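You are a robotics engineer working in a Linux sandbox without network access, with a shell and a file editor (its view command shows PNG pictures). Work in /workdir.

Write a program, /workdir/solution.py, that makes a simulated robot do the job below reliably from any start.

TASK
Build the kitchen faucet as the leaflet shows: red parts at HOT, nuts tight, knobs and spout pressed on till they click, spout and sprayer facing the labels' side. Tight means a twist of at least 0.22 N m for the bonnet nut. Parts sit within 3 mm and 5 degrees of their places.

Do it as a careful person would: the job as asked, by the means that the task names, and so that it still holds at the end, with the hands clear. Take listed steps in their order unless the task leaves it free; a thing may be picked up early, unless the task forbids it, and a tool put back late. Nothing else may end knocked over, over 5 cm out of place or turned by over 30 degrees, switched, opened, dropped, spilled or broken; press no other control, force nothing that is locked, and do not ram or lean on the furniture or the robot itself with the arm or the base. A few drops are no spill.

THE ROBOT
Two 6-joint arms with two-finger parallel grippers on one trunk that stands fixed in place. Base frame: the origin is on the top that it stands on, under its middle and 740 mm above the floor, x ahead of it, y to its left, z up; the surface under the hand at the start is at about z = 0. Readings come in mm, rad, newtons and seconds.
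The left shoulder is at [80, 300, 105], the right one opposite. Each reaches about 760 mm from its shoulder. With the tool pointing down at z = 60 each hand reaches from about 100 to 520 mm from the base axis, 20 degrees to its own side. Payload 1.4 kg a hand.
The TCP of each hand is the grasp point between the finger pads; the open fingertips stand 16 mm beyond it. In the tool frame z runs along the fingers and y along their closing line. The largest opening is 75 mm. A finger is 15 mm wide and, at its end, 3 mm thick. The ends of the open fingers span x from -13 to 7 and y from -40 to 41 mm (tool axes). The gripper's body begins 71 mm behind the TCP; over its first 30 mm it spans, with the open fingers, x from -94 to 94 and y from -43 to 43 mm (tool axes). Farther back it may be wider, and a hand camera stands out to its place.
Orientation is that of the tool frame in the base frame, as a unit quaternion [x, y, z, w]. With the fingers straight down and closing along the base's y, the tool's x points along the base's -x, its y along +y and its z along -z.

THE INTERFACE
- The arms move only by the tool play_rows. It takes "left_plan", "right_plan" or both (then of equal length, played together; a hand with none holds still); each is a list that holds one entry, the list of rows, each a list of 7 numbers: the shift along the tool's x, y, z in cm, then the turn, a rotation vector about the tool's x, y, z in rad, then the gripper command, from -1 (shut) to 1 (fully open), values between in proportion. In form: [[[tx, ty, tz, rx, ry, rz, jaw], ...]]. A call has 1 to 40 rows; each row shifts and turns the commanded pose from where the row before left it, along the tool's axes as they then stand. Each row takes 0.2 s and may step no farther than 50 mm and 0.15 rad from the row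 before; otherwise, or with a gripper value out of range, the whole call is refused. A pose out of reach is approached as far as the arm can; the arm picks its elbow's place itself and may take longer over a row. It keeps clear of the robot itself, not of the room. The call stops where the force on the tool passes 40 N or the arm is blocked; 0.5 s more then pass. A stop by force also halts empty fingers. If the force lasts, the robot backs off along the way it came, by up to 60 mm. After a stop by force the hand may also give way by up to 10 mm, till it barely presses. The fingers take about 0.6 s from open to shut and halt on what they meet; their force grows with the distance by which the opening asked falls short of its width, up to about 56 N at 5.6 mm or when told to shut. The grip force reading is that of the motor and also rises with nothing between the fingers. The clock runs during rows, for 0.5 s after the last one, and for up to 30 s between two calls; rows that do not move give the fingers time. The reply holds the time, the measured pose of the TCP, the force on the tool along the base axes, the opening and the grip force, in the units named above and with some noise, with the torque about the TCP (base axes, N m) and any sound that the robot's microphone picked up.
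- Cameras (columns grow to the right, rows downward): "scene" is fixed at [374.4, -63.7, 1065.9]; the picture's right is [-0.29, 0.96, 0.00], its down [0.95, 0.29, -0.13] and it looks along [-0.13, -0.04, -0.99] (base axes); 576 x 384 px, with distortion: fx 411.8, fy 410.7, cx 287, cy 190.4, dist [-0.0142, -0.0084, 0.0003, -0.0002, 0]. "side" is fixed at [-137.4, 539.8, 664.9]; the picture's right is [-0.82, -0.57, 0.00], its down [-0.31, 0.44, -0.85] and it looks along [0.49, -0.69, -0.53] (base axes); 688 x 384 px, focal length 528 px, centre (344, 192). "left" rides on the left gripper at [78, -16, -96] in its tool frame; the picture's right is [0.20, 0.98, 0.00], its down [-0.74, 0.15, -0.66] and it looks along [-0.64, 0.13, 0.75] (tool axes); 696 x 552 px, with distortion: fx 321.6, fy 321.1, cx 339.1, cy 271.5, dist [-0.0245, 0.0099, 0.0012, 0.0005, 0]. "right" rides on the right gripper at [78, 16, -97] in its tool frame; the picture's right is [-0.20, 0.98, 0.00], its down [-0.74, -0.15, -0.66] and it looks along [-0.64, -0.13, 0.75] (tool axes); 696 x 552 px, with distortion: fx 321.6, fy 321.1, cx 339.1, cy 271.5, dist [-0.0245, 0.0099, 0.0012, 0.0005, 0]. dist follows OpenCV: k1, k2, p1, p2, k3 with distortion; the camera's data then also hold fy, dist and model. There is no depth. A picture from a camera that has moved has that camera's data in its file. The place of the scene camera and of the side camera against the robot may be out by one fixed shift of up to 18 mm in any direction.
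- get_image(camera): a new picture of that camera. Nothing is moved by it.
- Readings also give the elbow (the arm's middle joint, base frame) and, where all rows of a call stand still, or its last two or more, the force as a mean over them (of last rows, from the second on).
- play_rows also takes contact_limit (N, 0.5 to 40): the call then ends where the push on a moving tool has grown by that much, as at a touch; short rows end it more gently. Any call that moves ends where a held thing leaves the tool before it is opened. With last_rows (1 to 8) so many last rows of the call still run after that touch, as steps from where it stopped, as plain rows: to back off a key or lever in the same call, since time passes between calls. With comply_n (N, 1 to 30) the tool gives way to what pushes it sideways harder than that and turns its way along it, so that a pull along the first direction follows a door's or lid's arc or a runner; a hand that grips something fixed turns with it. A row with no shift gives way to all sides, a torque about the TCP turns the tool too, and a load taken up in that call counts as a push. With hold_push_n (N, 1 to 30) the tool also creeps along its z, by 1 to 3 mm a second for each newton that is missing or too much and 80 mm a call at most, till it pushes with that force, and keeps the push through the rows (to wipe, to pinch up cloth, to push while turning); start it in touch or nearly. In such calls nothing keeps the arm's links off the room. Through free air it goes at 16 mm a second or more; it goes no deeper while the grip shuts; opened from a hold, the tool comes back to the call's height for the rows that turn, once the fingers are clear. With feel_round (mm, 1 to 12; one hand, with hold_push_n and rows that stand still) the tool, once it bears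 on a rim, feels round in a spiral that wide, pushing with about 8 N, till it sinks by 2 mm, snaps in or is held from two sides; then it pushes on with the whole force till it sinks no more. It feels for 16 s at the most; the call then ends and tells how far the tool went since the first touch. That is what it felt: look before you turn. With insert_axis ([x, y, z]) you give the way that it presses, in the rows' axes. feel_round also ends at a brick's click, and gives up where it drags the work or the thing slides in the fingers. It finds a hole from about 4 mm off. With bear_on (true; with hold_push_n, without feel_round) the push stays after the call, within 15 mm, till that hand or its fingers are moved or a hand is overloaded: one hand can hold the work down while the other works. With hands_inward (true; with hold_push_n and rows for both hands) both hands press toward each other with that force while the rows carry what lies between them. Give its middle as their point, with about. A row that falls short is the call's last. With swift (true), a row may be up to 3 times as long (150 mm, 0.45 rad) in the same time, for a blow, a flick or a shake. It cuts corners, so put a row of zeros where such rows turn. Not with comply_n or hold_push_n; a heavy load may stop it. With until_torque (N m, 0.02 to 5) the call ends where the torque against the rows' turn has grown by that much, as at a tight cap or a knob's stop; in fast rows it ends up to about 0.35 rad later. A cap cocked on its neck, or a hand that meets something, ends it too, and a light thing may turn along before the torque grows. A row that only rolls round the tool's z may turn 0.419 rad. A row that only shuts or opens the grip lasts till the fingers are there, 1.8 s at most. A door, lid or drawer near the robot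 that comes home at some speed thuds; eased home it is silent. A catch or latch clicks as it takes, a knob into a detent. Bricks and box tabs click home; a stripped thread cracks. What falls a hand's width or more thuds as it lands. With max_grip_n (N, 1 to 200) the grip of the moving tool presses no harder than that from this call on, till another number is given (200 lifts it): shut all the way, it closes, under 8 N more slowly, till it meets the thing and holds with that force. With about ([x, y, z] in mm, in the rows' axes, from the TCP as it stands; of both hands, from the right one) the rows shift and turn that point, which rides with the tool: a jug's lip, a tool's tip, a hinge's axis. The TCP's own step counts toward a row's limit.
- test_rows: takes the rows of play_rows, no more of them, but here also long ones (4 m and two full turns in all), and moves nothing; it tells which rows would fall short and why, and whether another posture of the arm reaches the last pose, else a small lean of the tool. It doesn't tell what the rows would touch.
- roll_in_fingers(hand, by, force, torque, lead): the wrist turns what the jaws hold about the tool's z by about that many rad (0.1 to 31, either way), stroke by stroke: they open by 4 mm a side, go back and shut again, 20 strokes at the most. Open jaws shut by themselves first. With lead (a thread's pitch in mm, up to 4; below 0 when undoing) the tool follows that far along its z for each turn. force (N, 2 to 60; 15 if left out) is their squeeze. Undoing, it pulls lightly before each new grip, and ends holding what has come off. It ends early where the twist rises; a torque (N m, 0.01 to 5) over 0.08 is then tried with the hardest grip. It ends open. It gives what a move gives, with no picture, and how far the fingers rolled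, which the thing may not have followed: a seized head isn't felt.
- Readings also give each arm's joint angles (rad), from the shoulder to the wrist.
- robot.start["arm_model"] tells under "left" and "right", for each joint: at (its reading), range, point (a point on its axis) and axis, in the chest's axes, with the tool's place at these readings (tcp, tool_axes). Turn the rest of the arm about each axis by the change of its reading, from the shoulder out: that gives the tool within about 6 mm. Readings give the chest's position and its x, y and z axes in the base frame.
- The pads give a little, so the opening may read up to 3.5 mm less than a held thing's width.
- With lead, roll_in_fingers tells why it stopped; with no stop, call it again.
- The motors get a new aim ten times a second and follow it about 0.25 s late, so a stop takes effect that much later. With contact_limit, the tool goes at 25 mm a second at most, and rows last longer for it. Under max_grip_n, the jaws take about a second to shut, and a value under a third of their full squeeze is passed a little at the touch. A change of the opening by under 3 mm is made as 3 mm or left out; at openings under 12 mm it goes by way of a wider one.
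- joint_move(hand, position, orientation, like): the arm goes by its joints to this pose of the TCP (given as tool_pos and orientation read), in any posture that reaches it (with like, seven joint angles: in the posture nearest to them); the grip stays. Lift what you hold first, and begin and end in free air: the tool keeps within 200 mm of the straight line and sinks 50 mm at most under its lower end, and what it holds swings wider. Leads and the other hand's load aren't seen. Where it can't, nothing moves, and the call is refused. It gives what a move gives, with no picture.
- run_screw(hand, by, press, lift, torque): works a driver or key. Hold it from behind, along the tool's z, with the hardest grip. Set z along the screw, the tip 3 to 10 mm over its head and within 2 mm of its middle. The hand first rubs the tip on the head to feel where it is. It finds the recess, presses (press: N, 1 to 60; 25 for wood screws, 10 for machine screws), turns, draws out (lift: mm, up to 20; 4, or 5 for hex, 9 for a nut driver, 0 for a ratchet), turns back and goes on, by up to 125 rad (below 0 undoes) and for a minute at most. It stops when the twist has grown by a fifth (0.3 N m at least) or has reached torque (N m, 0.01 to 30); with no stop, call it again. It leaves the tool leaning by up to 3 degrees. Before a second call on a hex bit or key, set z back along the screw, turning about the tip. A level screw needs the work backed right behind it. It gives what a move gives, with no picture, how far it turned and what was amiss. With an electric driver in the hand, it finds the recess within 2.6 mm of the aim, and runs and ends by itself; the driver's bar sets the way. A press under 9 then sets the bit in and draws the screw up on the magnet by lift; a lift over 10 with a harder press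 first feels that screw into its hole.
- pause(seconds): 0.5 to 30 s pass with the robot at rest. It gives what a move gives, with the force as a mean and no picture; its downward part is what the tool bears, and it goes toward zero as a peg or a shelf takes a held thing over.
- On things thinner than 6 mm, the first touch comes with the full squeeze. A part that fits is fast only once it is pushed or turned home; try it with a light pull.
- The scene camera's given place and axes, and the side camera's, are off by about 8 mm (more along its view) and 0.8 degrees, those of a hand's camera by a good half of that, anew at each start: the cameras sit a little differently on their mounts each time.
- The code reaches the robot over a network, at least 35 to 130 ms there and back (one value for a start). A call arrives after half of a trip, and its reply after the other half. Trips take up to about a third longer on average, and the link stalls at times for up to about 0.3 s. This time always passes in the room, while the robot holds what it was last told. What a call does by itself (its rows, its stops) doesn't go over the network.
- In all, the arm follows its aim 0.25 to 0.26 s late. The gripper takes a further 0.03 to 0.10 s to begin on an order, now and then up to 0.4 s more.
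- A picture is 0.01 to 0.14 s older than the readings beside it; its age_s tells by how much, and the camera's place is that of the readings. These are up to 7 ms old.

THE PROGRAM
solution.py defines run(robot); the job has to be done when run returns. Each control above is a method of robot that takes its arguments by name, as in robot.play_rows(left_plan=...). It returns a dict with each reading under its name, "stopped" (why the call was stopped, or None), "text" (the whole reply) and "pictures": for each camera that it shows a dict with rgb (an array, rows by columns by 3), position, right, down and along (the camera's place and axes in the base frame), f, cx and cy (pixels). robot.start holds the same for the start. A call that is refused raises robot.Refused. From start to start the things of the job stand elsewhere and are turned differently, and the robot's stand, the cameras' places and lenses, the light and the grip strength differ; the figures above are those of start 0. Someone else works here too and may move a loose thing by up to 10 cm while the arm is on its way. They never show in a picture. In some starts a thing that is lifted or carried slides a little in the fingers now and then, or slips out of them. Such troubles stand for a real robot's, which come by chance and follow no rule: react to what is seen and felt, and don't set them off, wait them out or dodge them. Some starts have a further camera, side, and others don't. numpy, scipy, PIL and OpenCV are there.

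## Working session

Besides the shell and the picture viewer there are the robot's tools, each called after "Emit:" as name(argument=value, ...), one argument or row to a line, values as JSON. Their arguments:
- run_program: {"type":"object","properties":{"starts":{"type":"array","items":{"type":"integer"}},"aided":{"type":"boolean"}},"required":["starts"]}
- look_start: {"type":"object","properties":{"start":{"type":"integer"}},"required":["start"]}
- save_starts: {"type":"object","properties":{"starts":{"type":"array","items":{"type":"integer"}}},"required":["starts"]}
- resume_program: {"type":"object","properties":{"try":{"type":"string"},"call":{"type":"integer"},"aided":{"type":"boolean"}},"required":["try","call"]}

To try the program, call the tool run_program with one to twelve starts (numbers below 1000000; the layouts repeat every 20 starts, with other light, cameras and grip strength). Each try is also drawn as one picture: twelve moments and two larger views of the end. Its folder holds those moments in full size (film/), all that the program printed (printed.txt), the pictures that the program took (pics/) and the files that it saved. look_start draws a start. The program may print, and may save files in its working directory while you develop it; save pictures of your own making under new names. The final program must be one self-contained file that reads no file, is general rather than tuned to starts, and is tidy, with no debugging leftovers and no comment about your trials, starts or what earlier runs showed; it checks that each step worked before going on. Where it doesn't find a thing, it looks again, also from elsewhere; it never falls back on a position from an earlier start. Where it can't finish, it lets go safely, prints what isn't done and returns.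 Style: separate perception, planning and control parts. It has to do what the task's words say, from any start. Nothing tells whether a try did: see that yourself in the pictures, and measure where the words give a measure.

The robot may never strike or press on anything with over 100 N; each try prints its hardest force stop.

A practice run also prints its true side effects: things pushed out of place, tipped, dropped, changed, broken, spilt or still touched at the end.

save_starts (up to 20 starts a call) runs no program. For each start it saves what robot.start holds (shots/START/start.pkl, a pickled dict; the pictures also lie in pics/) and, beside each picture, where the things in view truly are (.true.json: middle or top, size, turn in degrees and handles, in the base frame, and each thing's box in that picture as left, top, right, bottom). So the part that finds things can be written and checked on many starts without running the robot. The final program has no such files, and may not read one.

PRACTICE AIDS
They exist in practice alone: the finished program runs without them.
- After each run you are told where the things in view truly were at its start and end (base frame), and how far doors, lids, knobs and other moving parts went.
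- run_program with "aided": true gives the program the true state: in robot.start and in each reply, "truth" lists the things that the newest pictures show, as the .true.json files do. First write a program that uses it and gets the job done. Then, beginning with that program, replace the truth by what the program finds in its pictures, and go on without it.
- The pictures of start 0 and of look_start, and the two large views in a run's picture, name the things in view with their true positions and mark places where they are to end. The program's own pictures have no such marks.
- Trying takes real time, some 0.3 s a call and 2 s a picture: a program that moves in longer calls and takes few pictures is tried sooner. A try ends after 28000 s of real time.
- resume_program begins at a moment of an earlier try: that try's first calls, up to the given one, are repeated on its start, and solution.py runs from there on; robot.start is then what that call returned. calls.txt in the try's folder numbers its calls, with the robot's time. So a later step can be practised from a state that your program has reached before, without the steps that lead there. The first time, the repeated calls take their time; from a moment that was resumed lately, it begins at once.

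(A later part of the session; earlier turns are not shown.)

```bash
cd /workdir && cat src/00_head.py src/10_geometry.py src/15_solids.py src/20_kit.py
```

```text
"""Builds the kitchen faucet with a two-armed robot.

Sections: geometry, the models of the kit and the robot, perception, planning, control, the job.
Lengths are in mm and angles in rad; a pose is a 4 x 4 matrix.
"""
import functools
from collections import namedtuple

import cv2
import numpy as np
from scipy import ndimage
from scipy.linalg import block_diag
from scipy.sparse.csgraph import dijkstra
from scipy.spatial import cKDTree
from scipy.spatial.transform import Rotation


# ======================================================================================
# Geometry
# ======================================================================================

DEG = np.pi / 180
UP = np.array([0.0, 0.0, 1.0])


def pose(position=(0, 0, 0), rotation=None):
    out = np.eye(4)
    out[:3, 3] = position
    if rotation is not None:
        out[:3, :3] = rotation
    return out


def turn(vector):
    return cv2.Rodrigues(np.asarray(vector, float))[0]


def turn_vector(rotation):
    return Rotation.from_matrix(rotation).as_rotvec()


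def shift(x=0.0, y=0.0, z=0.0):
    return pose((x, y, z))


def spin(x=0.0, y=0.0, z=0.0):
    return pose(rotation=turn((x, y, z)))


def nudge(vector):
    """The pose of a shift (three numbers) and a turn (three more)."""
    return pose(vector[:3], turn(vector[3:6]))


def nudged(frame, vector):
    """The frame shifted and turned about its own origin, along its parent's axes."""
    return pose(frame[:3, 3] + vector[:3], turn(vector[3:6]) @ frame[:3, :3])


def difference(a, b):
    """The vector v for which nudged(b, v) is a."""
    return np.r_[a[:3, 3] - b[:3, 3], turn_vector(a[:3, :3] @ b[:3, :3].T)]


def inverse(frame):
    return pose(-frame[:3, :3].T @ frame[:3, 3], frame[:3, :3].T)


def carry(frame, points):
    """The points moved by a frame, or by each of many frames."""
    return points @ np.swapaxes(frame[..., :3, :3], -1, -2) + (frame[:3, 3] if frame.ndim == 2 else frame[..., None, :3, 3])


def unit(vectors):
    return vectors / np.maximum(np.linalg.norm(vectors, axis=-1, keepdims=True), 1e-9)


def wrap(angle, period=2 * np.pi):
    return (angle + period / 2) % period - period / 2


def heading(frame):
    return np.arctan2(frame[1, 0], frame[0, 0])


def tilt(frame):
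    return np.arccos(np.clip(frame[2, 2], -1, 1))


def along(a, b, spacing):
    """Evenly spaced points between a and b, with their direction."""
    a, b = np.asarray(a, float), np.asarray(b, float)
    count = max(1, round(np.linalg.norm(b - a) / spacing))
    share = (np.arange(count)[:, None] + 0.5) / count
    return a + share * (b - a), np.tile(unit(b - a), (count, 1))


def lattice(axes):
    return np.stack(np.meshgrid(*axes, indexing="ij"), -1).reshape(-1, len(axes))


def scattered(points, count):
    """Some of the points, as far apart as they can be."""
    chosen, nearest = [0], np.full(len(points), np.inf)
    while len(chosen) < min(count, len(points)):
        nearest = np.minimum(nearest, np.linalg.norm(points - points[chosen[-1]], axis=1))
        chosen.append(nearest.argmax())
    return points[chosen]


def sample(image, pixels):
    """Bilinear lookup at an array of (column, row) places."""
    flat = np.asarray(pixels, np.float32).reshape(-1, 2)
    count = len(flat)
    grid = np.resize(flat, (max(1, -(-count // 512)), 512, 2))
    values = cv2.remap(image, grid, None, cv2.INTER_LINEAR, borderMode=cv2.BORDER_REPLICATE)
    return values.reshape((-1,) + image.shape[2:])[:count].reshape(pixels.shape[:-1] + image.shape[2:])


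# ======================================================================================
# Solids: each gives its distance from points, its skin, its convex pieces and the edges seen from an eye
# ======================================================================================

BALL = unit(np.array([corner for corner in lattice([(-1, 0, 1)] * 3) if corner.any()], float))


def ring_of(radius, height, spacing, centre=(0.0, 0.0)):
    angles = np.linspace(0, 2 * np.pi, max(6, round(2 * np.pi * radius / spacing)), endpoint=False)
    outward = np.c_[np.cos(angles), np.sin(angles), 0 * angles]
    return radius * outward + [centre[0], centre[1], height], outward


def stacked(pairs):
    pairs = list(pairs) + [(np.zeros((0, 3)),) * 2]
    return np.vstack([p for p, _ in pairs]), np.vstack([d for _, d in pairs])


class Lathe:
    """A solid of revolution about z. The (radius, height) corners run outward along its bottom, then up."""
    CELL, RIM = 0.25, 8.0

    def __init__(self, corners, colour, frame=np.eye(4)):
        self.corners, self.colour, self.frame = np.array(corners, float), colour, frame
        self.sides = np.roll(self.corners, -1, 0) - self.corners
        self.facing = unit(self.sides[:, ::-1] * [1, -1])
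        self.on_axis = (self.corners[:, 0] == 0) & (self.sides[:, 0] == 0)
        self.low = np.array([0.0, self.corners[:, 1].min() - self.RIM])
        self.high = self.corners.max(0) + self.RIM
        self.field = None

    def signed_field(self):
        grid = np.stack(np.meshgrid(*[np.arange(a, b + self.CELL, self.CELL)
                                      for a, b in zip(self.low, self.high)]), -1)
        nearest, within = np.full(grid.shape[:2], np.inf), np.zeros(grid.shape[:2], bool)
        for corner, side in zip(self.corners[~self.on_axis], self.sides[~self.on_axis]):
            offset = grid - corner
            share = np.clip(offset @ side / (side @ side), 0, 1)
            nearest = np.minimum(nearest, np.linalg.norm(offset - share[..., None] * side, axis=2))
            if side[1]:
                level = offset[..., 1] / side[1]
                within ^= ((offset[..., 1] < 0) != (offset[..., 1] < side[1])) & (offset[..., 0] < level * side[0])
        return np.where(within, -nearest, nearest).astype(np.float32)

    def distance(self, points):
        if self.field is None:
            self.field = self.signed_field()
        place = np.stack([np.hypot(points[..., 0], points[..., 1]), points[..., 2]], -1)
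        held = np.clip(place, self.low, self.high)
        return sample(self.field, (held - self.low) / self.CELL) + np.linalg.norm(place - held, axis=-1)

    def skin(self, spacing):
        places = [along(c, c + s, spacing)[0] for c, s in zip(self.corners[~self.on_axis], self.sides[~self.on_axis])]
        return np.vstack([ring_of(r, z, spacing)[0] for r, z in np.vstack(places)])

    def pieces(self):
        return [np.vstack([ring_of(r, z, 0.4 * r)[0] for r, z in self.corners if r])]

    def edges(self, eye, spacing):
        found, reach, bearing = [], np.hypot(eye[0], eye[1]) + 1e-6, np.arctan2(eye[1], eye[0])
        for k, (radius, height) in enumerate(self.corners):
            before, after = self.facing[k - 1], self.facing[k]
            if radius > 0:
                points, outward = ring_of(radius, height, spacing)
                sight = np.c_[np.sum((eye - points) * outward, 1), eye[2] - points[:, 2]]
                a, b = sight @ before > 0, sight @ after > 0
                convex = before[0] * after[1] - before[1] * after[0] > 0
                keep = (a != b) & convex | (a & b) & (before @ after < 0.6)
                found.append((points[keep], np.cross(UP, outward[keep])))
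            if after[0] > 0.2:
                cosine = (radius - after[1] * (eye[2] - height) / after[0]) / reach
                for sign in (-1, 1) if abs(cosine) < 1 else ():
                    angle = bearing + sign * np.arccos(cosine)
                    ends = [(r * np.cos(angle), r * np.sin(angle), z)
                            for r, z in (self.corners[k], self.corners[k] + self.sides[k])]
                    found.append(along(*ends, spacing))
        return stacked(found)


class Slab:
    """A box between two heights, with rounded upright corners and round holes (x, y, radius)."""
    SIGNS = np.array([[1, 1], [-1, 1], [-1, -1], [1, -1]])

    def __init__(self, x, y, z, colour, rounding=0.0, holes=(), frame=np.eye(4)):
        self.middle, self.half = np.mean([x, y, z], 1), np.ptp([x, y, z], axis=1) / 2
        self.z, self.colour, self.rounding, self.holes, self.frame = z, colour, rounding, holes, frame

    def distance(self, points):
        over = np.abs(points - self.middle) - self.half
        flat = over[..., :2] + self.rounding
        side = np.linalg.norm(np.maximum(flat, 0), axis=-1) + np.minimum(flat.max(-1), 0) - self.rounding
        for x, y, radius in self.holes:
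            side = np.maximum(side, radius - np.hypot(points[..., 0] - x, points[..., 1] - y))
        both = np.stack([side, over[..., 2]], -1)
        return np.linalg.norm(np.maximum(both, 0), axis=-1) + np.minimum(both.max(-1), 0)

    def cores(self, height):
        return np.c_[self.middle[:2] + self.SIGNS * (self.half[:2] - self.rounding), [height] * 4]

    def border(self, height, spacing):
        cores, found = self.cores(height), []
        for k, outward in enumerate(np.array([[0, 1, 0], [-1, 0, 0], [0, -1, 0], [1, 0, 0.0]])):
            found.append(along(*(cores[[k, (k + 1) % 4]] + self.rounding * outward), spacing))
            if self.rounding:
                points, outward = ring_of(self.rounding, height, spacing, cores[k])
                keep = np.all(outward[:, :2] * self.SIGNS[k] > 0, 1)
                found.append((points[keep], np.cross(UP, outward[keep])))
        return stacked(found)

    def skin(self, spacing):
        axes = [np.linspace(m - h, m + h, max(2, round(2 * h / spacing) + 1)) for m, h in zip(self.middle, self.half)]
        grid = np.stack(np.meshgrid(*axes), -1).reshape(-1, 3)
        return grid[np.abs(self.distance(grid)) < 0.01]

    def pieces(self):
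        return [np.vstack([self.border(height, 2.0)[0] for height in self.z])]

    def edges(self, eye, spacing):
        found = [self.border(height, spacing) for height in self.z]
        if not self.rounding:
            found += [along(low, high, spacing) for low, high in zip(*map(self.cores, self.z))]
        for x, y, radius in self.holes:
            points, outward = ring_of(radius, self.z[int(eye[2] > self.middle[2])], spacing, (x, y))
            found.append((points, np.cross(UP, outward)))
        return stacked(found)


class Tube:
    """A round tube along a line of points."""

    def __init__(self, line, radius, colour, frame=np.eye(4)):
        self.line, self.radius, self.colour, self.frame = np.array(line, float), radius, colour, frame

    def distance(self, points):
        nearest = np.full(points.shape[:-1], np.inf)
        for a, b in zip(self.line, self.line[1:]):
            share = np.clip((points - a) @ (b - a) / np.sum((b - a) ** 2), 0, 1)
            nearest = np.minimum(nearest, np.linalg.norm(points - a - share[..., None] * (b - a), axis=-1))
        return nearest - self.radius

    def core(self, spacing):
        return stacked(along(a, b, spacing) for a, b in zip(self.line, self.line[1:]))

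    def skin(self, spacing):
        middles, directions = self.core(spacing)
        across = unit(np.cross(directions, [0.3, 1.0, 0.1]))
        return np.vstack([middles + self.radius * (c * across + s * np.cross(directions, across))
                          for c, s, _ in ring_of(self.radius, 0, spacing)[1]])

    def pieces(self):
        return [np.vstack([a + self.radius * BALL, b + self.radius * BALL]) for a, b in zip(self.line, self.line[1:])]

    def edges(self, eye, spacing):
        middles, directions = self.core(spacing)
        sight = eye - middles
        sight -= np.sum(sight * directions, 1, keepdims=True) * directions
        cosine = np.minimum(self.radius / np.linalg.norm(sight, axis=1, keepdims=True), 1)
        across = unit(np.cross(directions, sight)) * np.sqrt(1 - cosine ** 2)
        return stacked((middles + self.radius * (cosine * unit(sight) + sign * across), directions) for sign in (-1, 1))


class Shape:
    """A rigid thing made of solids. The rough ones stand in the way, but their edges aren't relied on."""
    STEPS = np.r_[0.0, 0.6, 1.2, 2.0, np.geomspace(3, 200, 36)]

    def __init__(self, *exact, rough=()):
        self.exact, self.solids = exact, (*exact, *rough)
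        self.inward = [inverse(s.frame) for s in self.solids]
        points = self.skin(6.0)
        self.middle = (points.min(0) + points.max(0)) / 2
        self.radius = np.linalg.norm(points - self.middle, axis=1).max() + 3
        self.box = points.min(0) - 3, points.max(0) + 3
        self.colours = sorted({solid.colour for solid in self.solids} - {None})
        self.pieces = [carry(solid.frame, piece) for solid in self.solids for piece in solid.pieces()]

    def skin(self, spacing, colour=None):
        return np.vstack([carry(s.frame, s.skin(spacing)) for s in self.solids if colour in (None, s.colour)])

    def distance(self, points, limit=20.0, colour=None):
        """The signed distance of each point, or the limit where it is farther."""
        out = np.full(points.shape[:-1], float(limit))
        near = np.all((points > self.box[0] - limit) & (points < self.box[1] + limit), axis=-1)
        if near.any():
            out[near] = np.min([s.distance(carry(inward, points[near])) for s, inward in zip(self.solids, self.inward)
                                if colour in (None, s.colour)] + [out[near]], 0)
        return out

    def hides(self, points, eye, margin=-0.2):
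        """Whether the shape stands between each point and the eye."""
        sight = eye - points
        steps = np.minimum(self.STEPS[:, None], np.linalg.norm(sight, axis=1))
        return (self.distance(points + steps[..., None] * unit(sight), max(margin, 0) + 1) < margin).any(0)

    def edges(self, eye, spacing):
        found = [(s.frame, s.edges(carry(inward, eye), spacing)) for s, inward in zip(self.exact, self.inward)]
        points, directions = stacked((carry(f, p), d @ f[:3, :3].T) for f, (p, d) in found)
        keep = ~self.hides(points, eye)
        return points[keep], directions[keep]



# ======================================================================================
# The kit. The body's frame lies on the table under the middle socket; +y is HOT, the labels face -x.
# ======================================================================================

STONE_TOP, PLATE_TOP, SOCKET_TOP, GUIDE_TOP = 43.7, 68.2, 78.0, 58.0
VALVE_Y = {"red": 101.6, "blue": -101.6}
GUIDE_Y = -172.1


def socket(y):
    return Lathe([(0, STONE_TOP), (13.3, STONE_TOP), (13.3, 77.2), (12.5, SOCKET_TOP), (11, SOCKET_TOP), (10.2, 77.2),
                  (10.2, 52), (0, 52)], "brass", shift(y=y))


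def cartridge(colour):
    return Shape(Lathe([(0, 0), (9.8, 0), (9.8, 25.5), (0, 25.5)], colour),
                 Slab((-1.9, 1.9), (-12.7, 12.7), (21, 25.3), colour),
                 Lathe([(0, 25.4), (5.9, 25.4), (5.9, 51.8), (4.8, 53.3), (0, 53.3)], "brass"))


def knob(colour):
    return Shape(Lathe([(6, 0), (19.9, 0), (23.6, 5.9), (23.8, 27.2), (22.5, 32.9), (18.9, 33.2), (0, 33.2), (0, 24),
                        (6, 24)], "white"),
                 Lathe([(0, 33), (18.9, 33), (18.8, 33.9), (0, 35.5)], colour))


def arc_point(angle):
    """A point in the middle of the spout's arc, counted from the top of its riser."""
    return np.array([60 * (np.cos(angle) - 1), 0.0, 118 + 60 * np.sin(angle)])


def gooseneck():
    return Tube([(0, 0, 51), *map(arc_point, np.linspace(0, np.pi, 19)), (-120, 0, 114)], 9.4, "chrome")


BODY = Shape(Slab((-42, 42), (-205, 140), (24.4, STONE_TOP), "stone"),
             socket(0), *map(socket, VALVE_Y.values()),
             Lathe([(11, STONE_TOP), (20.9, STONE_TOP), (17, GUIDE_TOP), (13.4, GUIDE_TOP), (11, 54)], "chrome",
                   shift(y=GUIDE_Y)),
             *[Slab((-42.1, -41), (y - 20, y + 20), (26.7, 40.9), colour) for colour, y in VALVE_Y.items()],
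             rough=[Slab((-6.5, 6.5), (-90, 90), (STONE_TOP, 56), "brass"),
                    *[Slab((-40, 40), (y - 15, y + 15), (0, 24.4), None) for y in (-135, 115)],
                    *[Slab((-62, 62), (y - 12, y + 12), (0, 5), None) for y in (-135, 115)]])
PLATE = Shape(Slab((-26.8, 26.8), (-129, 129), (0, 24.4), "chrome", 14, [(0, y, 14.3) for y in (-101.6, 0, 101.6)]))
NUT = Shape(Lathe([(13.5, 0), (17.2, 0), (17.2, 11), (16.9, 11.5), (6.6, 11.5), (6.6, 9), (13.5, 9)], "brass"))
RING = Shape(Lathe([(14.1, 0), (21.6, 0), (22, 8.3), (17.9, 14.6), (14.1, 14.6)], "chrome"))
SPOUT = Shape(Lathe([(0, 0), (9.8, 0), (9.8, 24.5), (0, 24.5)], "brass"),
              Lathe([(0, 24.5), (13.2, 24.5), (13.2, 43.7), (9.7, 50.5), (0, 50.5)], "chrome"), gooseneck(),
              Lathe([(0, 103), (11, 103), (11, 118), (0, 118)], "chrome", shift(x=-120)))
SPRAYER_HEAD = shift(z=104.2) @ spin(y=79 * DEG)
SPRAYER = Shape(Lathe([(0, 0), (10.1, 0), (10.1, 28.4), (15, 28.4), (15, 33.9), (13.2, 39.8), (14.5, 101), (0, 101)],
                      "black"),
                Lathe([(0, -27.4), (16.7, -27.4), (12.5, 12.5), (0, 12.5)], "black", SPRAYER_HEAD),
                Slab((15, 18.2), (-4.9, 4.9), (61.3, 104.7), "chrome"))
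HOLDER_HOLE, HOLDER_FLOOR = 55.0, 6.5
HOLDER = Shape(Slab((-35, 35), (-85, 85), (0, 29.5), "wood", 0, [(0, y, 11.2) for y in (-HOLDER_HOLE, HOLDER_HOLE)]))


class Rest:
    """A way for a shape to lie on the table."""

    def __init__(self, frame):
        self.frame = frame


UPRIGHT = Rest(np.eye(4))
```

```bash
cd /workdir && cat src/36_find.py src/45_parts.py
```

```text
# ======================================================================================
# Perception: finding things on the table
# ======================================================================================

@functools.cache
def probes_of(shape, rest):
    """For a shape that lies in a given way: points of each colour seen from above, of the air and table beside it."""
    rest, skin = rest.frame, carry(rest.frame, shape.skin(4.0))
    spacing, low, high = np.clip(shape.radius / 30, 1.0, 3.0), skin.min(0), skin.max(0)
    axes = [np.arange(a - 1, b + 1, spacing) for a, b in zip(low, high)]
    grid = lattice(axes).reshape(-1, len(axes[2]), 3)
    depths = np.array([shape.distance(carry(inverse(rest), grid), 1.0, colour) for colour in shape.colours])
    tops = np.max((depths < 0) * np.arange(1, len(axes[2]) + 1), 2)
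    on_top = (tops == tops.max(0)) & (tops > 0)
    probes = {}
    for colour, depth, columns in zip(shape.colours, depths, on_top):
        if columns.sum() > 0.1 * on_top.sum():
            deep = grid[columns][depth[columns] < 0.6 * max(depth[columns].min(), -5)]
            probes[colour] = scattered(deep[::1 + len(deep) // 2000], 20)
    ground = lattice([np.arange(a - 12, b + 12, 3.0) for a, b in zip(low[:2], high[:2])] + [[0.0]])
    room, nearest = cKDTree(skin[:, :2]).query(ground[:, :2])
    beside = (room > 6) & (room < 10)
    air = scattered(np.c_[ground[beside, :2], skin[nearest[beside], 2]], 24)
    return {**probes, "not " + shape.colours[on_top.sum(1).argmax()]: air, "table": scattered(ground[beside], 24)}


class TopMap:
    """The colours of some views, laid onto level planes over the table. Known things are left out."""
    CELL, CORNER, COUNTS, BORDER = 4.0, np.array([-40.0, -740.0]), (200, 330), 64
    PLACES = (lattice([np.arange(n) for n in COUNTS]) * CELL + CORNER).reshape(*COUNTS, 2)

    def __init__(self, world, views):
        self.views, self.pixels, self.layers = views, {}, {}
        for view in views:
            view.camera = world.camera(view.posture)
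        self.masks = [world.unexplained(view) for view in views]

    def samples(self, colour, height):
        """For each view the likeness to a colour at a plane's cells, and which of them it shows."""
        if height not in self.pixels:
            places = np.dstack([self.PLACES, np.full(self.COUNTS, height)]).astype(np.float32)
            self.pixels = {kept: self.pixels[kept] for kept in list(self.pixels)[-3:]}
            self.pixels[height] = [view.project(places).astype(np.float16) for view in self.views]
        return [(sample(view.colours[colour], pixels) / np.float32(255), sample(mask, pixels) > 0)
                for view, mask, pixels in zip(self.views, self.masks, self.pixels[height])]

    def layer(self, colour, height):
        key = colour, 12.0 * round(height / 12)
        if key not in self.layers:
            total, count = 0.03, 0.2
            for likeness, shown in self.samples(colour.split()[-1], key[1]):
                total, count = total + shown * (1 - likeness if " " in colour else likeness), count + shown
            self.layers[key] = np.pad((total / count).astype(np.float32), self.BORDER)
        return self.layers[key]

    def agreement(self, probes, rotation):
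        """For each cell, how well the colours fit a thing that stands there with this rotation."""
        total = np.zeros(self.COUNTS, np.float32)
        for colour, points in probes.items():
            points, share = points @ rotation.T, np.zeros(self.COUNTS, np.float32)
            for (i, j), height in zip(np.round(points[:, :2] / self.CELL).astype(int) + self.BORDER, points[:, 2]):
                share += self.layer(colour, height)[i:i + self.COUNTS[0], j:j + self.COUNTS[1]]
            total += np.log(share / len(points) + (0.3 if colour == "table" else 0.03))
        return np.exp(total / len(probes))

    def candidates(self, thing, rest, allowed, count):
        """The likeliest poses of a thing that lies on the table in a given way."""
        probes = probes_of(thing.shape, rest)
        reach = max(np.linalg.norm(points[:, :2], axis=1).max() for points in probes.values())
        period = thing.symmetry if tilt(rest.frame) < 0.1 else 2 * np.pi
        yaws = np.arange(0, period, np.clip(10 / reach, 4 * DEG, 30 * DEG)) if period else [0.0]
        merits = np.array([self.agreement(probes, turn((0, 0, yaw))) for yaw in yaws]) * allowed
        best, found = merits.max(0), []
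        for _ in range(count):
            cell = np.unravel_index(best.argmax(), best.shape)
            frame = shift(*self.PLACES[cell]) @ spin(z=yaws[merits[(slice(None), *cell)].argmax()]) @ rest.frame
            found.append(frame)
            best[np.linalg.norm(self.PLACES - self.PLACES[cell], axis=2) < max(24, 0.3 * reach)] = 0
        return found


class Clutter:
    """Whatever else is in the way: the space that views show, but never as bare table or as a known thing."""
    LAYER = 12.0
    HEIGHTS = np.arange(LAYER / 2, 330, LAYER)

    def __init__(self, top, world):
        filled = []
        for height in self.HEIGHTS:
            likeness, shown = (np.array(part) for part in zip(*top.samples("bare", height)))
            filled.append(np.any(shown & (likeness < 0.3), 0) & ~np.any(shown & (likeness > 0.7), 0))
        filled = ndimage.grey_closing(ndimage.grey_opening(np.dstack(filled), (3, 3, 1)), (5, 5, 1))
        cells = np.argwhere(filled)
        places = np.c_[TopMap.PLACES[cells[:, 0], cells[:, 1]], self.HEIGHTS[cells[:, 2]]]
        for shape, frame in [(STAND, np.eye(4))] + [(thing.shape, world.frame(thing)) for thing in world.things]:
            filled[tuple(cells[shape.distance(carry(inverse(frame), places), 10) < 10].T)] = False
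        filled[..., 2:] = np.logical_and.accumulate(filled[..., 2:], 2)
        inside = ndimage.distance_transform_edt(ndimage.binary_fill_holes(filled[..., 2]), TopMap.CELL)
        likely = filled & (self.HEIGHTS < 70 + 1.4 * np.maximum(inside[..., None] - 45, 0))
        self.fields = [self.field(part) for part in (filled, likely)]

    def field(self, filled):
        """Each cell's distance from the filled ones."""
        level = [cv2.distanceTransform(np.uint8(~layer), cv2.DIST_L2, cv2.DIST_MASK_PRECISE) for layer in np.moveaxis(filled, 2, 0)]
        level = (TopMap.CELL * np.minimum(np.dstack(level), 200)) ** 2
        return np.sqrt(np.dstack([np.min(level + np.float32(self.HEIGHTS - height) ** 2, 2) for height in self.HEIGHTS]))

    def distances(self, points):
        """The distances from all that may be filled, and from what likely is: wide things alone are taken as tall."""
        index = (points - np.r_[TopMap.CORNER, self.HEIGHTS[0]]) / [TopMap.CELL, TopMap.CELL, self.LAYER]
        return [ndimage.map_coordinates(field, np.moveaxis(index, -1, 0), order=1, mode="nearest") - TopMap.CELL / 2
                for field in self.fields]


class Trial:
    """A guess at a thing's pose, and what has come of fitting it to views."""

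    def __init__(self, world, thing, frame, spread, parent, views):
        self.world, self.thing, self.frame, self.fits = world, thing, frame, []
        world.put(thing, frame, spread, parent)
        middle = carry(world.frame(thing), thing.shape.middle)
        worth = [world.sight(view, thing) ** 2 / np.linalg.norm(view.camera[:3, 3] - middle) for view in views]
        self.views = [views[k] for k in np.argsort(worth)[::-1] if worth[k] > 0]
        self.state = world.state()

    def adopt(self):
        self.thing.anchor = self.frame
        self.world.restore(self.state)

    def advance(self):
        if len(self.fits) < len(self.views):
            self.adopt()
            self.fits.append(self.world.measure(self.views[len(self.fits)], self.thing, 0.4, 2))
            self.state = self.world.state()

    def merit(self):
        """Edges count in all views; colours in the best one, since glare washes them out."""
        support, likeness, share = np.reshape(self.fits, (-1, 3)).T
        return (share ** 2 @ support + 0.04) / (share @ share + 0.2) * np.sqrt(np.max(likeness * ramp(share, 0, 0.5), initial=0))


def locate(world, thing, frames, spread, views, least, parent=None):
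    """Puts a thing at whichever pose fits the views best, dropping the worse ones view by view. Gives its merit."""
    before = world.state()
    trials = [Trial(world, thing, frame, spread, parent, views) for frame in frames]
    for keep in (len(trials), len(trials) // 4 + 5, 3, 2):
        trials = trials[:keep]
        for trial in trials:
            trial.advance()
        trials.sort(key=Trial.merit, reverse=True)
    if trials and trials[0].merit() >= least:
        trials[0].adopt()
        return trials[0].merit()
    world.restore(before)
    world.forget(thing)
    return 0.0


class Finder:
    """Finds the kit's things in the views of a survey."""
    LEAST = 0.33

    def __init__(self, world, kit):
        self.world, self.kit = world, kit
        reach = np.min([np.linalg.norm(TopMap.PLACES - SHOULDER[hand][:2], axis=2) for hand in HANDS], 0)
        self.allowed = (reach < 680) & (TopMap.PLACES[..., 0] > -10)

    def holes(self):
        """The poses of a thing that stands in a free hole of the holder."""
        if self.kit.holder not in self.world.things:
            return []
        taken = [self.world.frame(thing)[:2, 3] for thing in self.world.things if thing is not self.kit.holder]
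        frames = [self.world.frame(self.kit.holder) @ shift(y=y, z=HOLDER_FLOOR) for y in (-HOLDER_HOLE, HOLDER_HOLE)]
        return [frame for frame in frames if all(np.linalg.norm(frame[:2, 3] - place) > 25 for place in taken)]

    def find_body(self, views):
        """Until the body has been seen, the two arms' views don't agree: each arm tries by itself."""
        world, body, before, found = self.world, self.kit.body, self.world.state(), []
        for hand in HANDS:
            own = [view for view in views if view.posture.hand == hand]
            frames = TopMap(world, own).candidates(body, UPRIGHT, self.allowed, 3)
            frames += [frame @ shift(y=2 * BODY.middle[1]) @ spin(z=np.pi) for frame in frames]
            if merit := locate(world, body, frames, doubt(15, 0.05, 0.05, 4), own, self.LEAST):
                found.append((merit, world.frame(body)))
            world.restore(before)
            world.forget(body)
        if found:
            world.put(body, max(found, key=lambda pair: pair[0])[1], doubt(8, 0.05, 0.05, 2))

    def calibrate(self, views):
        """Fits the body in one arm's views, beginning with each of the best, and keeps what suits them all most."""
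        world, body, before, results = self.world, self.kit.body, self.world.state(), []
        views = sorted((view for view in views if world.sight(view, body) > 0.3), key=lambda view: -world.sight(view, body))
        for first in range(min(len(views), 3)):
            world.restore(before)
            fits = [world.measure(view, body, 0.52, 6) for view in views[first:] + views[:first]]
            results.append((sum(fit.support * fit.share for fit in fits), world.state()))
        world.restore(max(results, key=lambda pair: pair[0], default=(0, before))[1])

    def find(self, thing, views, last=()):
        """Looks for a thing where its colours show, where it may stand in the holder, and where it last was."""
        kit, spread = self.kit, doubt(6, 0.05, 0.05, 5)
        count = 0 if thing is kit.spout else 14 if thing in (kit.plate, kit.ring) else 5
        frames = TopMap(self.world, views).candidates(thing, UPRIGHT, self.allowed, count)
        if thing in (kit.spout, kit.sprayer):
            frames = [frame @ spin(z=yaw) for frame in frames + self.holes() for yaw in YAWS[::6]]
            spread = doubt(4, 1, 1.2, 8) if thing is kit.spout else doubt(5, 0.5, 0.05, 25)
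        elif thing in kit.cartridges:
            spread = doubt(6, 0.05, 0.05, 30)
        return locate(self.world, thing, frames + list(last), spread, views, self.LEAST if count else 0.7 * self.LEAST)

    def take_stock(self, views):
        """Finds the body, once, and anew all that lies loose; then maps what else is in the way."""
        world, kit = self.world, self.kit
        order = [*kit.knobs, *kit.nuts, kit.holder, kit.spout, kit.plate, *kit.cartridges, kit.sprayer, kit.ring]
        last = {thing: [world.frame(thing)] for thing in order if thing in world.things and thing.parent is None}
        for thing in last:
            world.forget(thing)
        if kit.body not in world.things:
            self.find_body(views)
        for hand in HANDS if kit.body in world.things else ():
            self.calibrate([view for view in views if view.posture.hand == hand])
        for thing in order:
            if thing not in world.things:
                self.find(thing, views, last.get(thing, ()))
        if all(nut in world.things and nut.parent is None for nut in kit.nuts):
            seats = sorted((nut.seat for nut in kit.nuts), key=lambda seat: seat[1, 3])
            for nut, seat in zip(sorted(kit.nuts, key=lambda nut: world.frame(nut)[1, 3]), seats):
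                nut.seat = seat
        world.clutter = Clutter(TopMap(world, views), world)


# ======================================================================================
# Planning: what the leaflet asks of each part, and how it can be held
# ======================================================================================

YAWS = np.arange(0, 360, 15) * DEG
PITCHES = np.array([-15, 0, 10, 20, 30, 38, 46]) * DEG
BOTH_WAYS = np.array([0.0, np.pi])
PRESS = 32.0

Grip = namedtuple("Grip", "tool aside cost")


def lean_cost(pitch):
    """A load or a push straight down bends the wrist least when the tool leans by 10 degrees."""
    return 0.35 * ((pitch - 10 * DEG) / (25 * DEG)) ** 2


def level_grips(place, depth, yaws=YAWS, aside=0.0, cost=0.0):
    """Grips that close level, and reach by a depth past a place on a part. The open jaws come down a little aside."""
    found = []
    for pitch in PITCHES:
        rise = max(0.0, depth * (np.cos(pitch) - 1) + FINGER_TIP[0] * abs(np.sin(pitch)))
        found += [Grip(pose(place + rise * UP, aim(yaw, pitch)) @ shift(z=depth - FINGER_TIP[2]), aside, cost + lean_cost(pitch))
                  for yaw in yaws]
    return found


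def plate_grips():
    return [grip for y in np.arange(-75, 76, 25) for aside, height in ((0, 14), (-7.5, 19), (7.5, 19))
            for grip in level_grips(np.array([0, y, height]), 9, BOTH_WAYS + np.pi / 2, aside, (y / 60) ** 2 + abs(aside) / 8)]


def cartridge_grips():
    """The hand's camera tells a cartridge's yaw best when the lugs stick out to both sides."""
    return [grip for yaw in YAWS for grip in level_grips(42 * UP, 9, [yaw], cost=np.sin(yaw) ** 2)]


def leaning_grips(place, axis, depth, cost):
    """Grips across a round bar that lies in the x-z plane, with the tool leaning out of that plane."""
    found = []
    for pitch, yaw in lattice([np.arange(10, 55, 10) * DEG, [yaw for yaw in YAWS[::2] if abs(np.sin(yaw)) > 0.1]]):
        z = aim(yaw, pitch)[:, 2]
        across = np.cross(z, axis)
        for y in (unit(across), -unit(across)) if np.linalg.norm(across) > 0.4 else ():
            tool = pose(place, np.c_[np.cross(y, z), y, z]) @ shift(z=depth - FINGER_TIP[2])
            found.append(Grip(tool, 0.0, cost + lean_cost(pitch)))
    return found


def clean_grips(shape, width, grips):
    """Those of the grips that touch the shape with the pads alone, and that the open jaws can come down to."""
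    tools, fine = np.array([grip.tool for grip in grips]), True
    for hand in HANDS:
        for gap, height, least in ((2, 0, -0.3), (22, 0, 5), (22, 15, 5), (22, 30, 5)):
            centres, radii = gripper_balls(hand, width + gap)
            fine = fine & ((shape.distance(carry(shift(z=height) @ tools, centres), 40) - radii).min(1) > least)
    return [grip for grip, keep in zip(grips, fine) if keep]


def unseen(shape, width, tool):
    """For each hand, the share of a held shape's lower end that its camera can't see."""
    shares = []
    for hand in HANDS:
        camera, (centres, radii) = tool @ CAMERA_MOUNT[hand], gripper_balls(hand, width)
        eye = camera[:3, 3]
        points = lattice([(0, 0), (0,), (0, 15, 30, 45)]) + np.repeat([[-14], [14]], 4, 0) * unit(np.cross(UP, eye))
        local, rays = carry(inverse(camera), points), carry(inverse(tool), np.linspace(points, eye, 60)[:45])
        behind = (np.linalg.norm(rays[:, :, None] - centres, axis=3) < radii + 2).any((0, 2))
        outside = np.any(np.abs(local[:, :2]) > local[:, 2:] * [1.0, 0.8], 1)
        shares.append(np.mean(behind | outside | shape.hides(points, eye, 0.5)))
    return np.array(shares)


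def spout_grips():
    found = []
    for angle in np.arange(15, 100, 15) * DEG:
        place, axis = arc_point(angle), np.array([-np.sin(angle), 0, np.cos(angle)])
        found += level_grips(place, 14, BOTH_WAYS, cost=0.4 * angle) + leaning_grips(place, axis, 14, 0.4 * angle + 0.3)
    return [grip._replace(cost=grip.cost + 2 * unseen(SPOUT, 18, grip.tool)) for grip in clean_grips(SPOUT, 18, found)]


def sprayer_grips():
    on_head = leaning_grips(carry(SPRAYER_HEAD, -15 * UP), SPRAYER_HEAD[:3, 2], 9, 1.5)
    return level_grips(95 * UP, 12, BOTH_WAYS) + clean_grips(SPRAYER, 32, on_head)


class Part(Thing):
    """A loose thing with a seat on the body. The fit is close from entry mm above the seat; a skirt reaches lower."""
    SIZE_DOUBT = 0.01

    def __init__(self, name, shape, symmetry, seat, entry, width, newtons, grips, stands=True, skirt=0.0):
        super().__init__(name, shape, symmetry)
        self.seat, self.entry, self.width, self.weight, self.stands = seat, entry, width, newtons, stands
        self.clear = entry + skirt + 8
        self.grips = np.array([grip.tool for grip in grips])
        self.approaches = np.array([grip.tool @ shift(y=grip.aside) for grip in grips])
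        self.grip_costs = dict(zip(HANDS, np.transpose([np.broadcast_to(grip.cost, len(HANDS)) for grip in grips])))
        self.opening, self.parting = min(width + 22, FULL_GAP), width + 10
        self.rise = 20.0 if stands else self.clear
        self.turns = np.array([spin(z=yaw) for yaw in (np.arange(0, 2 * np.pi - 1e-6, symmetry) if symmetry else YAWS)])


class Kit:
    """All the things of the job, with the parts in the leaflet's order."""
    NUT_TRAVEL, SNAP_TRAVEL = 5.7, 2.0

    def __init__(self):
        self.body, self.holder = Thing("body", BODY), Thing("holder", HOLDER, np.pi)
        self.plate = Part("deck plate", PLATE, np.pi, shift(z=44.7), 11.0, 53.5, 1.3, plate_grips(), skirt=22.3)
        self.cartridges = [Part(f"{colour} cartridge", cartridge(colour), np.pi, shift(y=y, z=52.7), 25.3, 11.5, 0.3,
                                cartridge_grips()) for colour, y in VALVE_Y.items()]
        self.nuts = [Part("bonnet nut", NUT, 0, shift(y=y, z=76.5), 20.5, 33.6, 0.6, level_grips(7 * UP, 4), skirt=9.0)
                     for y in VALVE_Y.values()]
        self.knobs = [Part(f"{colour} knob", knob(colour), 0, shift(y=y, z=90.0), 16.0, 45.6, 0.5, level_grips(18 * UP, 10))
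                      for colour, y in VALVE_Y.items()]
        self.ring = Part("spout ring", RING, 0, shift(z=70.0), 8.0, 42.2, 0.3, level_grips(7.5 * UP, 4.5))
        self.spout = Part("spout", SPOUT, 2 * np.pi, shift(z=55.5), 22.5, 18.2, 1.5, spout_grips(), stands=False)
        self.sprayer = Part("side sprayer", SPRAYER, 2 * np.pi, shift(y=GUIDE_Y, z=29.6), 28.4, 30.0, 1.0,
                            sprayer_grips(), stands=False)
        self.keyed = [*self.cartridges, self.sprayer]
        self.parts = [self.plate, *self.cartridges, *self.nuts, *self.knobs, self.ring, self.spout, self.sprayer]
```

```bash
cd /workdir && cat src/50_plan.py src/60_arm.py
```

```text
# ======================================================================================
# Planning: free space, ways through it, and the choice of a hand and a grip
# ======================================================================================

def overview(hand, swing, yaw=35 * DEG, roll=110 * DEG):
    """A posture well above everything, with the camera looking down; the angles count toward the robot's middle."""
    inward = -SIDE[hand]
    return np.array([inward * swing, -10 * DEG, 85 * DEG, 85 * DEG, np.pi / 2 - inward * yaw, inward * roll])


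def parked(hand):
    return overview(hand, -105 * DEG)


def survey_postures(hand, number):
    """Where a hand looks from in a survey; every other survey looks from elsewhere. It ends parked."""
    outward, inward = ((30,), (40, 5, -30, -65)) if hand == "left" else ((-30, 10, 50), (30, -5, -40, -75))
    yaw, roll, offset = ((35, 110, 0), (45, 75, -17))[number % 2]
    return [overview(hand, (swing + offset) * DEG, sign * yaw * DEG, sign * roll * DEG)
            for sign, swings in ((-1, outward), (1, inward)) for swing in swings] + [parked(hand)]


def raised(hand, joints, heights):
    """Postures with the tool straight above where it is, leaning outward no more than the arm demands."""
    tool, axis = tool_pose(hand, joints), np.array([np.sin(joints[0]), -np.cos(joints[0]), 0])
    leans = [turn(axis * lean) @ tool[:3, :3] for lean in np.arange(0, 80, 3) * DEG]
    options = joints_for(hand, np.array([[pose(tool[:3, 3] + height * UP, lean) for lean in leans] for height in heights]))
    return [row[fine.argmax()] for row, fine in zip(options, joint_room(options) > 0.05) if fine.any()]


def hubs(joints):
    """Postures high over the table, at the swing and roll of the given one."""
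    return [np.r_[joints[0], np.array(middle) * DEG, joints[5]] for middle in ((8, 85, 60, 90), (-10, 85, 80, 90))]


class Space:
    """What stands in the way of one arm, as things are now and with the other arm parked."""
    FAR = 40.0

    def __init__(self, world, hand, without=()):
        self.world, self.hand = world, hand
        self.obstacles = [(KEEP_OUT, np.eye(4))] + [(thing.shape, inverse(world.frame(thing))) for thing in world.things
                                                    if thing.parent not in HANDS and thing not in without]
        self.other_arm = cKDTree(link_balls(OTHER[hand], parked(OTHER[hand]))[0])

    def rooms(self, joints, gap, load=None):
        """For each of many postures the room to each known obstacle, and to the clutter as it may be and likely is."""
        tools = self.world.tool(Posture(self.hand, joints))
        centres, radii = arm_balls(self.hand, joints, tools, gap)
        if load:
            centres = np.concatenate([centres, carry(tools @ self.world.seat(load), load.points)], 1)
            radii = np.r_[radii, np.full(len(load.points), 2.0)]
        distances = [shape.distance(carry(inward, centres), self.FAR + radii.max()) for shape, inward in self.obstacles]
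        distances += [centres[..., 2], self.other_arm.query(centres, distance_upper_bound=150)[0] - 50]
        shoulder, elbow = np.moveaxis(links(self.hand, joints)[0][:, :2, None], 1, 0)
        share = np.clip(np.sum((centres - shoulder) * (elbow - shoulder), -1, keepdims=True) / UPPER_ARM ** 2, 0, 1)
        distances.append(np.linalg.norm(centres - shoulder - share * (elbow - shoulder), axis=-1) - 50)
        distances[-1][:, :len(LINK_PLACES)] = np.inf
        rooms = np.minimum((np.array(distances + self.world.clutter.distances(centres)) - radii).min(2), self.FAR)
        return rooms[:-2], rooms[-2], rooms[-1]

    def crowding(self, joints, gap, scale, load=None):
        """For each of many postures how near it comes to things, fading over a scale in mm; and its least room."""
        known, possible, likely = self.rooms(joints, gap, load)
        rooms = np.vstack([known, np.maximum(possible, -scale) + 2 * scale, np.maximum(likely, -2 * scale)])
        return np.sum(np.exp(-rooms / scale), 0), known.min(0), likely

    def stroke_costs(self, tools, rise, gap, push=0.0):
        """The cost of moving straight up and down over each of many poses of the tool; infinite where it can't be."""
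        flat = np.round(tools.reshape(-1, 16) + 1e-7, 3)
        _, first, back = np.unique(flat, axis=0, return_index=True, return_inverse=True)
        stack = np.array([shift(z=height) @ tools.reshape(-1, 4, 4)[first] for height in np.linspace(0, rise, 3)])
        joints = self.world.readings_for(self.hand, stack)
        pressing = joints[0] + give(self.hand, joints[0], -push * UP, np.zeros(3))
        reserve = np.minimum(joint_room(joints).min(0), joint_room(pressing) + 0.02)
        costs, fine = np.full(len(first), np.inf), reserve > -0.005
        if fine.any():
            crowding, room, _ = (part.reshape(3, -1) for part in self.crowding(joints[:, fine].reshape(-1, 6), gap, 6.0))
            risky = (reserve[fine] < 0.03) | (room.min(0) < 1.5)
            costs[fine] = np.where(room.min(0) > -2, crowding.max(0) + np.exp(-reserve[fine] / 0.07) + 6 * risky, np.inf)
        return costs[back.ravel()].reshape(tools.shape[:-2])

    def leg(self, start, end, gap):
        """The cost and the least room of going from one posture to another by the joints."""
        ends = carry(tool_pose(self.hand, np.linspace(start, end, 5)), np.array([[0, 0, 15], [90, 0, -100], [-90, 0, -90]]))
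        length = np.linalg.norm(np.diff(ends, axis=0), axis=2).sum(0).max()
        crowding, room, likely = self.crowding(np.linspace(start, end, int(length / 20) + 3), gap, 9.0,
                                               self.world.held_by(self.hand))
        least = min(room[1:-1].min(), likely[1:-1].min() + 15)
        return 40 + length * (1 + 25 * crowding.mean()) + 600 * np.exp(-least / 3), least

    def way_out(self, load):
        """The sideways shift over the table after which a held thing can be lifted without catching anywhere."""
        shifts = np.vstack([np.zeros(3), ring_of(10, 0, 5.3)[0], ring_of(20, 0, 10.5)[0]])
        stages = [(0.5, 0), (1, 0), (1, 10), (1, 20), (1, 35)]
        tools = np.array([[pose(share * way + height * UP) for way in shifts] for share, height in stages])
        joints = self.world.readings_for(self.hand, tools @ self.world.frame(self.hand))
        rooms = self.rooms(np.nan_to_num(joints).reshape(-1, 6), self.world.gaps[self.hand], load)[0]
        costs = np.exp(-rooms / 3).sum(0).reshape(len(stages), -1).sum(0) + 0.03 * np.linalg.norm(shifts, axis=1)
        return shifts[np.argmin(costs + 100 * (joint_room(joints[1]) < 0))]

    def route(self, goal, gap):
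        """A way to a posture, as pairs of a posture and the least room on the way to it."""
        start, heights = self.world.joints(self.hand), (30, 65, 110, 170, 240)
        nodes = [start, goal] + [node for end in (start, goal) for node in raised(self.hand, end, heights) + hubs(end)]
        places = tool_pose(self.hand, np.array(nodes))[:, :3, 3]
        costs, rooms = 40 + 2 * np.linalg.norm(places[:, None] - places, axis=2), {}
        while True:
            before, way = dijkstra(costs, indices=0, return_predecessors=True)[1], [1]
            while way[0]:
                way.insert(0, before[way[0]])
            legs = list(zip(way, way[1:]))
            if all(leg in rooms for leg in legs):
                return [(nodes[b], rooms[a, b]) for a, b in legs]
            for a, b in legs:
                if (a, b) not in rooms:
                    costs[a, b], rooms[a, b] = self.leg(nodes[a], nodes[b], gap)


Choice = namedtuple("Choice", "cost hand grip goal", defaults=(np.inf, None, None, None))


def cheapest(choices):
    return min(choices, key=lambda choice: choice.cost, default=Choice())


class Planner:
    """Chooses hands, grips and places. A choice names a grip of the part by its number."""

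    def __init__(self, world):
        self.world, self.shunned = world, []

    def taking_costs(self, hand, part, frames, rise, push=0.0):
        """The cost of each grip on a part at one or many poses. Grips like one that failed cost more."""
        tools = frames[..., None, :, :] @ part.approaches
        costs = part.grip_costs[hand] + Space(self.world, hand, [part]).stroke_costs(tools, rise, part.opening, push)
        for tool in [tool for which, thing, tool in self.shunned if (which, thing) == (hand, part)]:
            costs += np.exp(-np.sum(((tools - tool) * [1, 1, 1, 0.02]) ** 2, (-2, -1)) / 0.3)
        return costs + 0.1 * np.linalg.norm((tools - self.world.frame(hand))[..., :3, :3], axis=(-2, -1)) ** 0.5

    def placing_costs(self, hand, part, grips, goals):
        """The cost of bringing a part to each of the goals, for each of the tool's poses on it."""
        return Space(self.world, hand, [part]).stroke_costs(goals[None] @ grips[:, None], part.clear, part.parting)

    def carrying(self, part, frame, goals, extra=0.0):
        """The best way to take a part from a pose to one of the goals, each of which may have an extra cost."""
        choices = []
        for hand in HANDS:
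            costs = self.taking_costs(hand, part, frame, part.rise)
            fine = np.flatnonzero(np.isfinite(costs))
            if len(fine):
                totals = costs[fine, None] + self.placing_costs(hand, part, part.grips[fine], goals) + extra
                grip, goal = np.unravel_index(totals.argmin(), totals.shape)
                choices.append(Choice(totals[grip, goal], hand, fine[grip], goal))
        return cheapest(choices)

    def pressing(self, part):
        """The best way to hold a seated part for pressing it home: upright and near its axis."""
        levers, choices = np.linalg.norm(part.grips[:, :2, 3], axis=1), []
        for hand in HANDS:
            costs = self.taking_costs(hand, part, self.world.frame(part), 12.0, PRESS) + (levers / 12) ** 2
            costs += lean_cost(np.arccos(-part.grips[:, 2, 2]))
            choices.append(Choice(costs.min(), hand, costs.argmin()))
        return cheapest(choices)

    def turning(self, part, frame, angle):
        """The best way to turn a seated part by as much of an angle as one stroke can; the goal is that much."""
        angles, choices = np.linspace(0, angle, int(np.ceil(abs(angle) / YAWS[1] - 0.01)) + 1), []
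        for hand in HANDS:
            costs = self.taking_costs(hand, part, frame @ np.array([spin(z=yaw) for yaw in angles]), 8.0)
            totals = np.maximum.accumulate(costs, 0)[1:] + 0.8 * angle / angles[1:, None]
            step, grip = np.unravel_index(totals.argmin(), totals.shape)
            choices.append(Choice(totals[step, grip], hand, grip, angles[step + 1]))
        return cheapest(choices)

    def table_spots(self, part, count, near):
        """Free poses on the table, by preference near a place."""
        yaws = np.arange(0, part.symmetry, 45 * DEG) if part.symmetry else [0.0]
        frames = np.array([shift(x, y) @ spin(z=yaw) for x, y, yaw in lattice([range(120, 460, 20), range(-300, 301, 20), yaws])])
        points = carry(frames, part.points[:30])
        rooms = [shape.distance(carry(inward, points), 70) for shape, inward in Space(self.world, HANDS[0], [part]).obstacles]
        rooms = np.min(rooms + self.world.clutter.distances(points), (0, 2))
        merits = np.where(rooms > 15, rooms - 0.15 * np.linalg.norm(frames[:, :2, 3] - near, axis=1), -np.inf)
        places = np.c_[frames[:, :2, 3], [heading(frame) for frame in frames], np.arange(len(frames))]
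        return frames[spread_out(places, merits, [45, 45, 0.5, np.inf], count).reshape(-1, 4)[:, 3].astype(int)]


# ======================================================================================
# Control: one arm
# ======================================================================================

NO_FORCE = np.zeros(3)


class Mishap(Exception):
    """A step did not go as it should."""


def between(start, end, stride):
    """Poses on the straight way to the end, a row apart."""
    change = difference(end, start)
    count = int(np.ceil(max(np.linalg.norm(change[:3]) / stride, np.linalg.norm(change[3:]) / 0.14, 1e-6)))
    return [nudged(start, change * (k + 1) / count) for k in range(count)]


class Arm:
    """Turns true poses into rows, allowing for the joints' softness and friction, and keeps the world up to date."""
    WIGGLE = np.outer([16, -13, 10, -7, 4, -2, 0], [1, 1, -1, 1, 1, 1]) * 1e-3
    DRAG = np.array([3, 6, 8, 7, 4, 3]) * 1e-3
    TOUCH = 7.0

    def __init__(self, robot, world, hand):
        self.robot, self.world, self.hand = robot, world, hand
        self.command, self.opening, self.reply = self.reading(), FULL_GAP, robot.start
        self.trim, self.borne, self.snapped, self.adrift = np.zeros(6), 0.0, False, True

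    def reading(self):
        return tool_pose(self.hand, self.world.joints(self.hand))

    def pose(self):
        return self.world.frame(self.hand)

    def gap(self):
        return self.world.gaps[self.hand]

    def biased(self, joints, force=NO_FORCE):
        """The angles to ask for, so that the joints rest at these, bearing the load and pressing it with a force."""
        load = self.world.held_by(self.hand)
        seat, middle = (self.world.seat(load), load.shape.middle) if load else (np.eye(4), np.zeros(3))
        return (joints + self.trim + give(self.hand, joints, self.borne * UP, carry(seat, middle))
                + give(self.hand, joints, force, seat[:3, 3]))

    def miss(self, target):
        return self.readings_for(target) - self.world.joints(self.hand)

    def readings_for(self, targets):
        joints = self.world.readings_for(self.hand, targets)
        if not np.isfinite(joints).all():
            raise Mishap("a pose is out of reach")
        return joints

    def aims(self, joints):
        """The poses to command for one or many sets of joint angles."""
        return tool_pose(self.hand, np.clip(joints, JOINT_LOW + 0.002, JOINT_HIGH - 0.002))

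    def call(self, control, **arguments):
        try:
            self.reply = control(**arguments)
        except self.robot.Refused as refusal:
            raise Mishap(f"a move was refused: {refusal}") from refusal
        self.world.read(self.reply)
        self.snapped |= "snap" in self.reply["text"]
        self.adrift = self.adrift or bool(self.reply["stopped"]) or "out of reach" in self.reply["text"]
        return self.reply["text"]

    def play(self, poses, **options):
        """Sends commanded poses as rows. Tells whether they ran to the end, and not into a limit that was asked for."""
        jaw = float(np.clip(2 * self.opening / FULL_GAP - 1, -1, 1))
        poses = [step for a, b in zip([self.command, *poses], poses) for step in between(a, b, 48.0)]
        for first in range(0, len(poses), 40):
            way = [self.command] + poses[first:first + 40]
            steps = [inverse(a) @ b for a, b in zip(way, way[1:])]
            rows = [[*map(float, step[:3, 3] / 10), *map(float, turn_vector(step[:3, :3])), jaw] for step in steps]
            text = self.call(self.robot.play_rows, **{self.hand + "_plan": [rows]}, **options)
            self.command = way[-1]
            if "on the row's line" in text:
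                passed = [p for a, b in zip(way, way[1:]) for p in between(a, b, 0.25)]
                self.command = min(passed, key=lambda p: np.linalg.norm((p - self.reading())[:3, 3]))
            elif self.reply["stopped"]:
                self.command = self.reading()
            if self.reply["stopped"]:
                if "asked" not in text:
                    raise Mishap(self.reply["stopped"])
                return False
        return True

    def anchor(self):
        """After a stop of either arm the commanded pose is known only roughly; a joint move to the spot sets it anew."""
        if self.adrift:
            here, self.adrift = self.aims(self.biased(self.world.joints(self.hand))), False
            self.call(self.robot.joint_move, hand=self.hand, position=here[:3, 3].tolist(),
                      orientation=Rotation.from_matrix(here[:3, :3]).as_quat().tolist(),
                      like=list(self.reply[self.hand + "_joint angles"]))
            self.command = here

    def follow(self, postures, strides=None):
        """Goes through postures by the joints, starting and ending each leg gently."""
        self.trim = np.zeros(6)
        self.anchor()
        ends, poses = [joints_for(self.hand, self.command)] + [self.biased(joints) for joints in postures], []
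        for start, end, stride in zip(ends, ends[1:], strides or [45.0] * len(postures)):
            fine = tool_pose(self.hand, np.linspace(start, end, 21))
            steps = np.array([difference(b, a) for a, b in zip(fine, fine[1:])])
            rows = 20 * np.max([np.linalg.norm(steps[:, :3], axis=1), 320 * np.linalg.norm(steps[:, 3:], axis=1)]) / stride
            paces = np.cumsum([0.5] + [1.0] * max(0, int(np.ceil(rows - 0.75))) + [0.25])
            poses += list(self.aims(start + np.outer(paces / paces[-1], end - start)))
        self.play(poses)
        self.adrift |= np.allclose(postures[-1], parked(self.hand))

    def trace(self, targets, force=NO_FORCE, **options):
        """Goes through true poses, a row each, leading the joints against their friction."""
        joints = self.readings_for(np.array(targets))
        moves = joints - np.vstack([self.world.joints(self.hand), joints[:-1]])
        leads = self.DRAG * np.clip(moves * min(len(joints), 5) / 0.02, -1, 1)
        return self.play(list(self.aims(self.biased(joints, force) + leads)), **options)

    def line(self, target, stride=15.0, force=NO_FORCE, **options):
        return self.trace(between(self.pose(), target, stride), force, **options)

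    def drag(self, way):
        """Slides the held thing over the table; tells whether it came. Under an edge it jams unless the wrist is led."""
        target = pose(way) @ self.pose()
        for pull in (0, 4, 6, 9, 13):
            self.line(target, 4.0, pull * unit(way))
            self.bear_down(0.0)
            if (target - self.pose())[:3, 3] @ unit(way) < 4:
                return True
        return False

    def feel_to(self, target, slack=2.5):
        """Goes straight toward a true pose until something is in the way; gives the distance that is left."""
        left, arrived = np.inf, False
        while True:
            if arrived:
                farther = self.aims(joints_for(self.hand, self.command) + 0.8 * self.miss(target))
                self.play(between(self.command, farther, 8.0), contact_limit=self.TOUCH)
            else:
                arrived = self.line(target, 8.0, contact_limit=self.TOUCH)
            before, left = left, np.linalg.norm((self.pose() - target)[:3, 3])
            if left < slack or before - left < 1:
                return left

    def settle(self, target, tolerance=1.0):
        """Comes to rest at a true pose in free air. A fading wiggle frees the joints from their friction."""
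        for number in range(3):
            self.anchor()
            if np.linalg.norm(difference(self.pose(), target) * [1, 1, 0.4, 50, 50, 50]) < tolerance:
                break
            self.play(list(self.aims(self.biased(self.readings_for(target)) + self.WIGGLE)))
            miss = self.miss(target)
            if number == 0 and np.abs(miss).max() > 0.012:
                self.adrift = True
            else:
                self.trim = np.clip(self.trim + 0.8 * miss - 0.5 * np.clip(miss, -0.004, 0.004), -0.012, 0.012)

    def bear_down(self, push):
        """Stays where it is and pushes straight down; with no push, it takes the strain off the joints."""
        self.trim = np.zeros(6)
        self.play(between(self.command, self.aims(self.biased(self.world.joints(self.hand), -push * UP)), 8.0))

    def set_opening(self, opening, force=200.0):
        self.opening = opening
        self.play([self.command], max_grip_n=force)
        if opening:
            self.anchor()

    def picture(self):
        return self.robot.get_image(camera=self.hand)["pictures"][self.hand]

    def look(self):
        return self.world.view(self.hand, self.picture())
```

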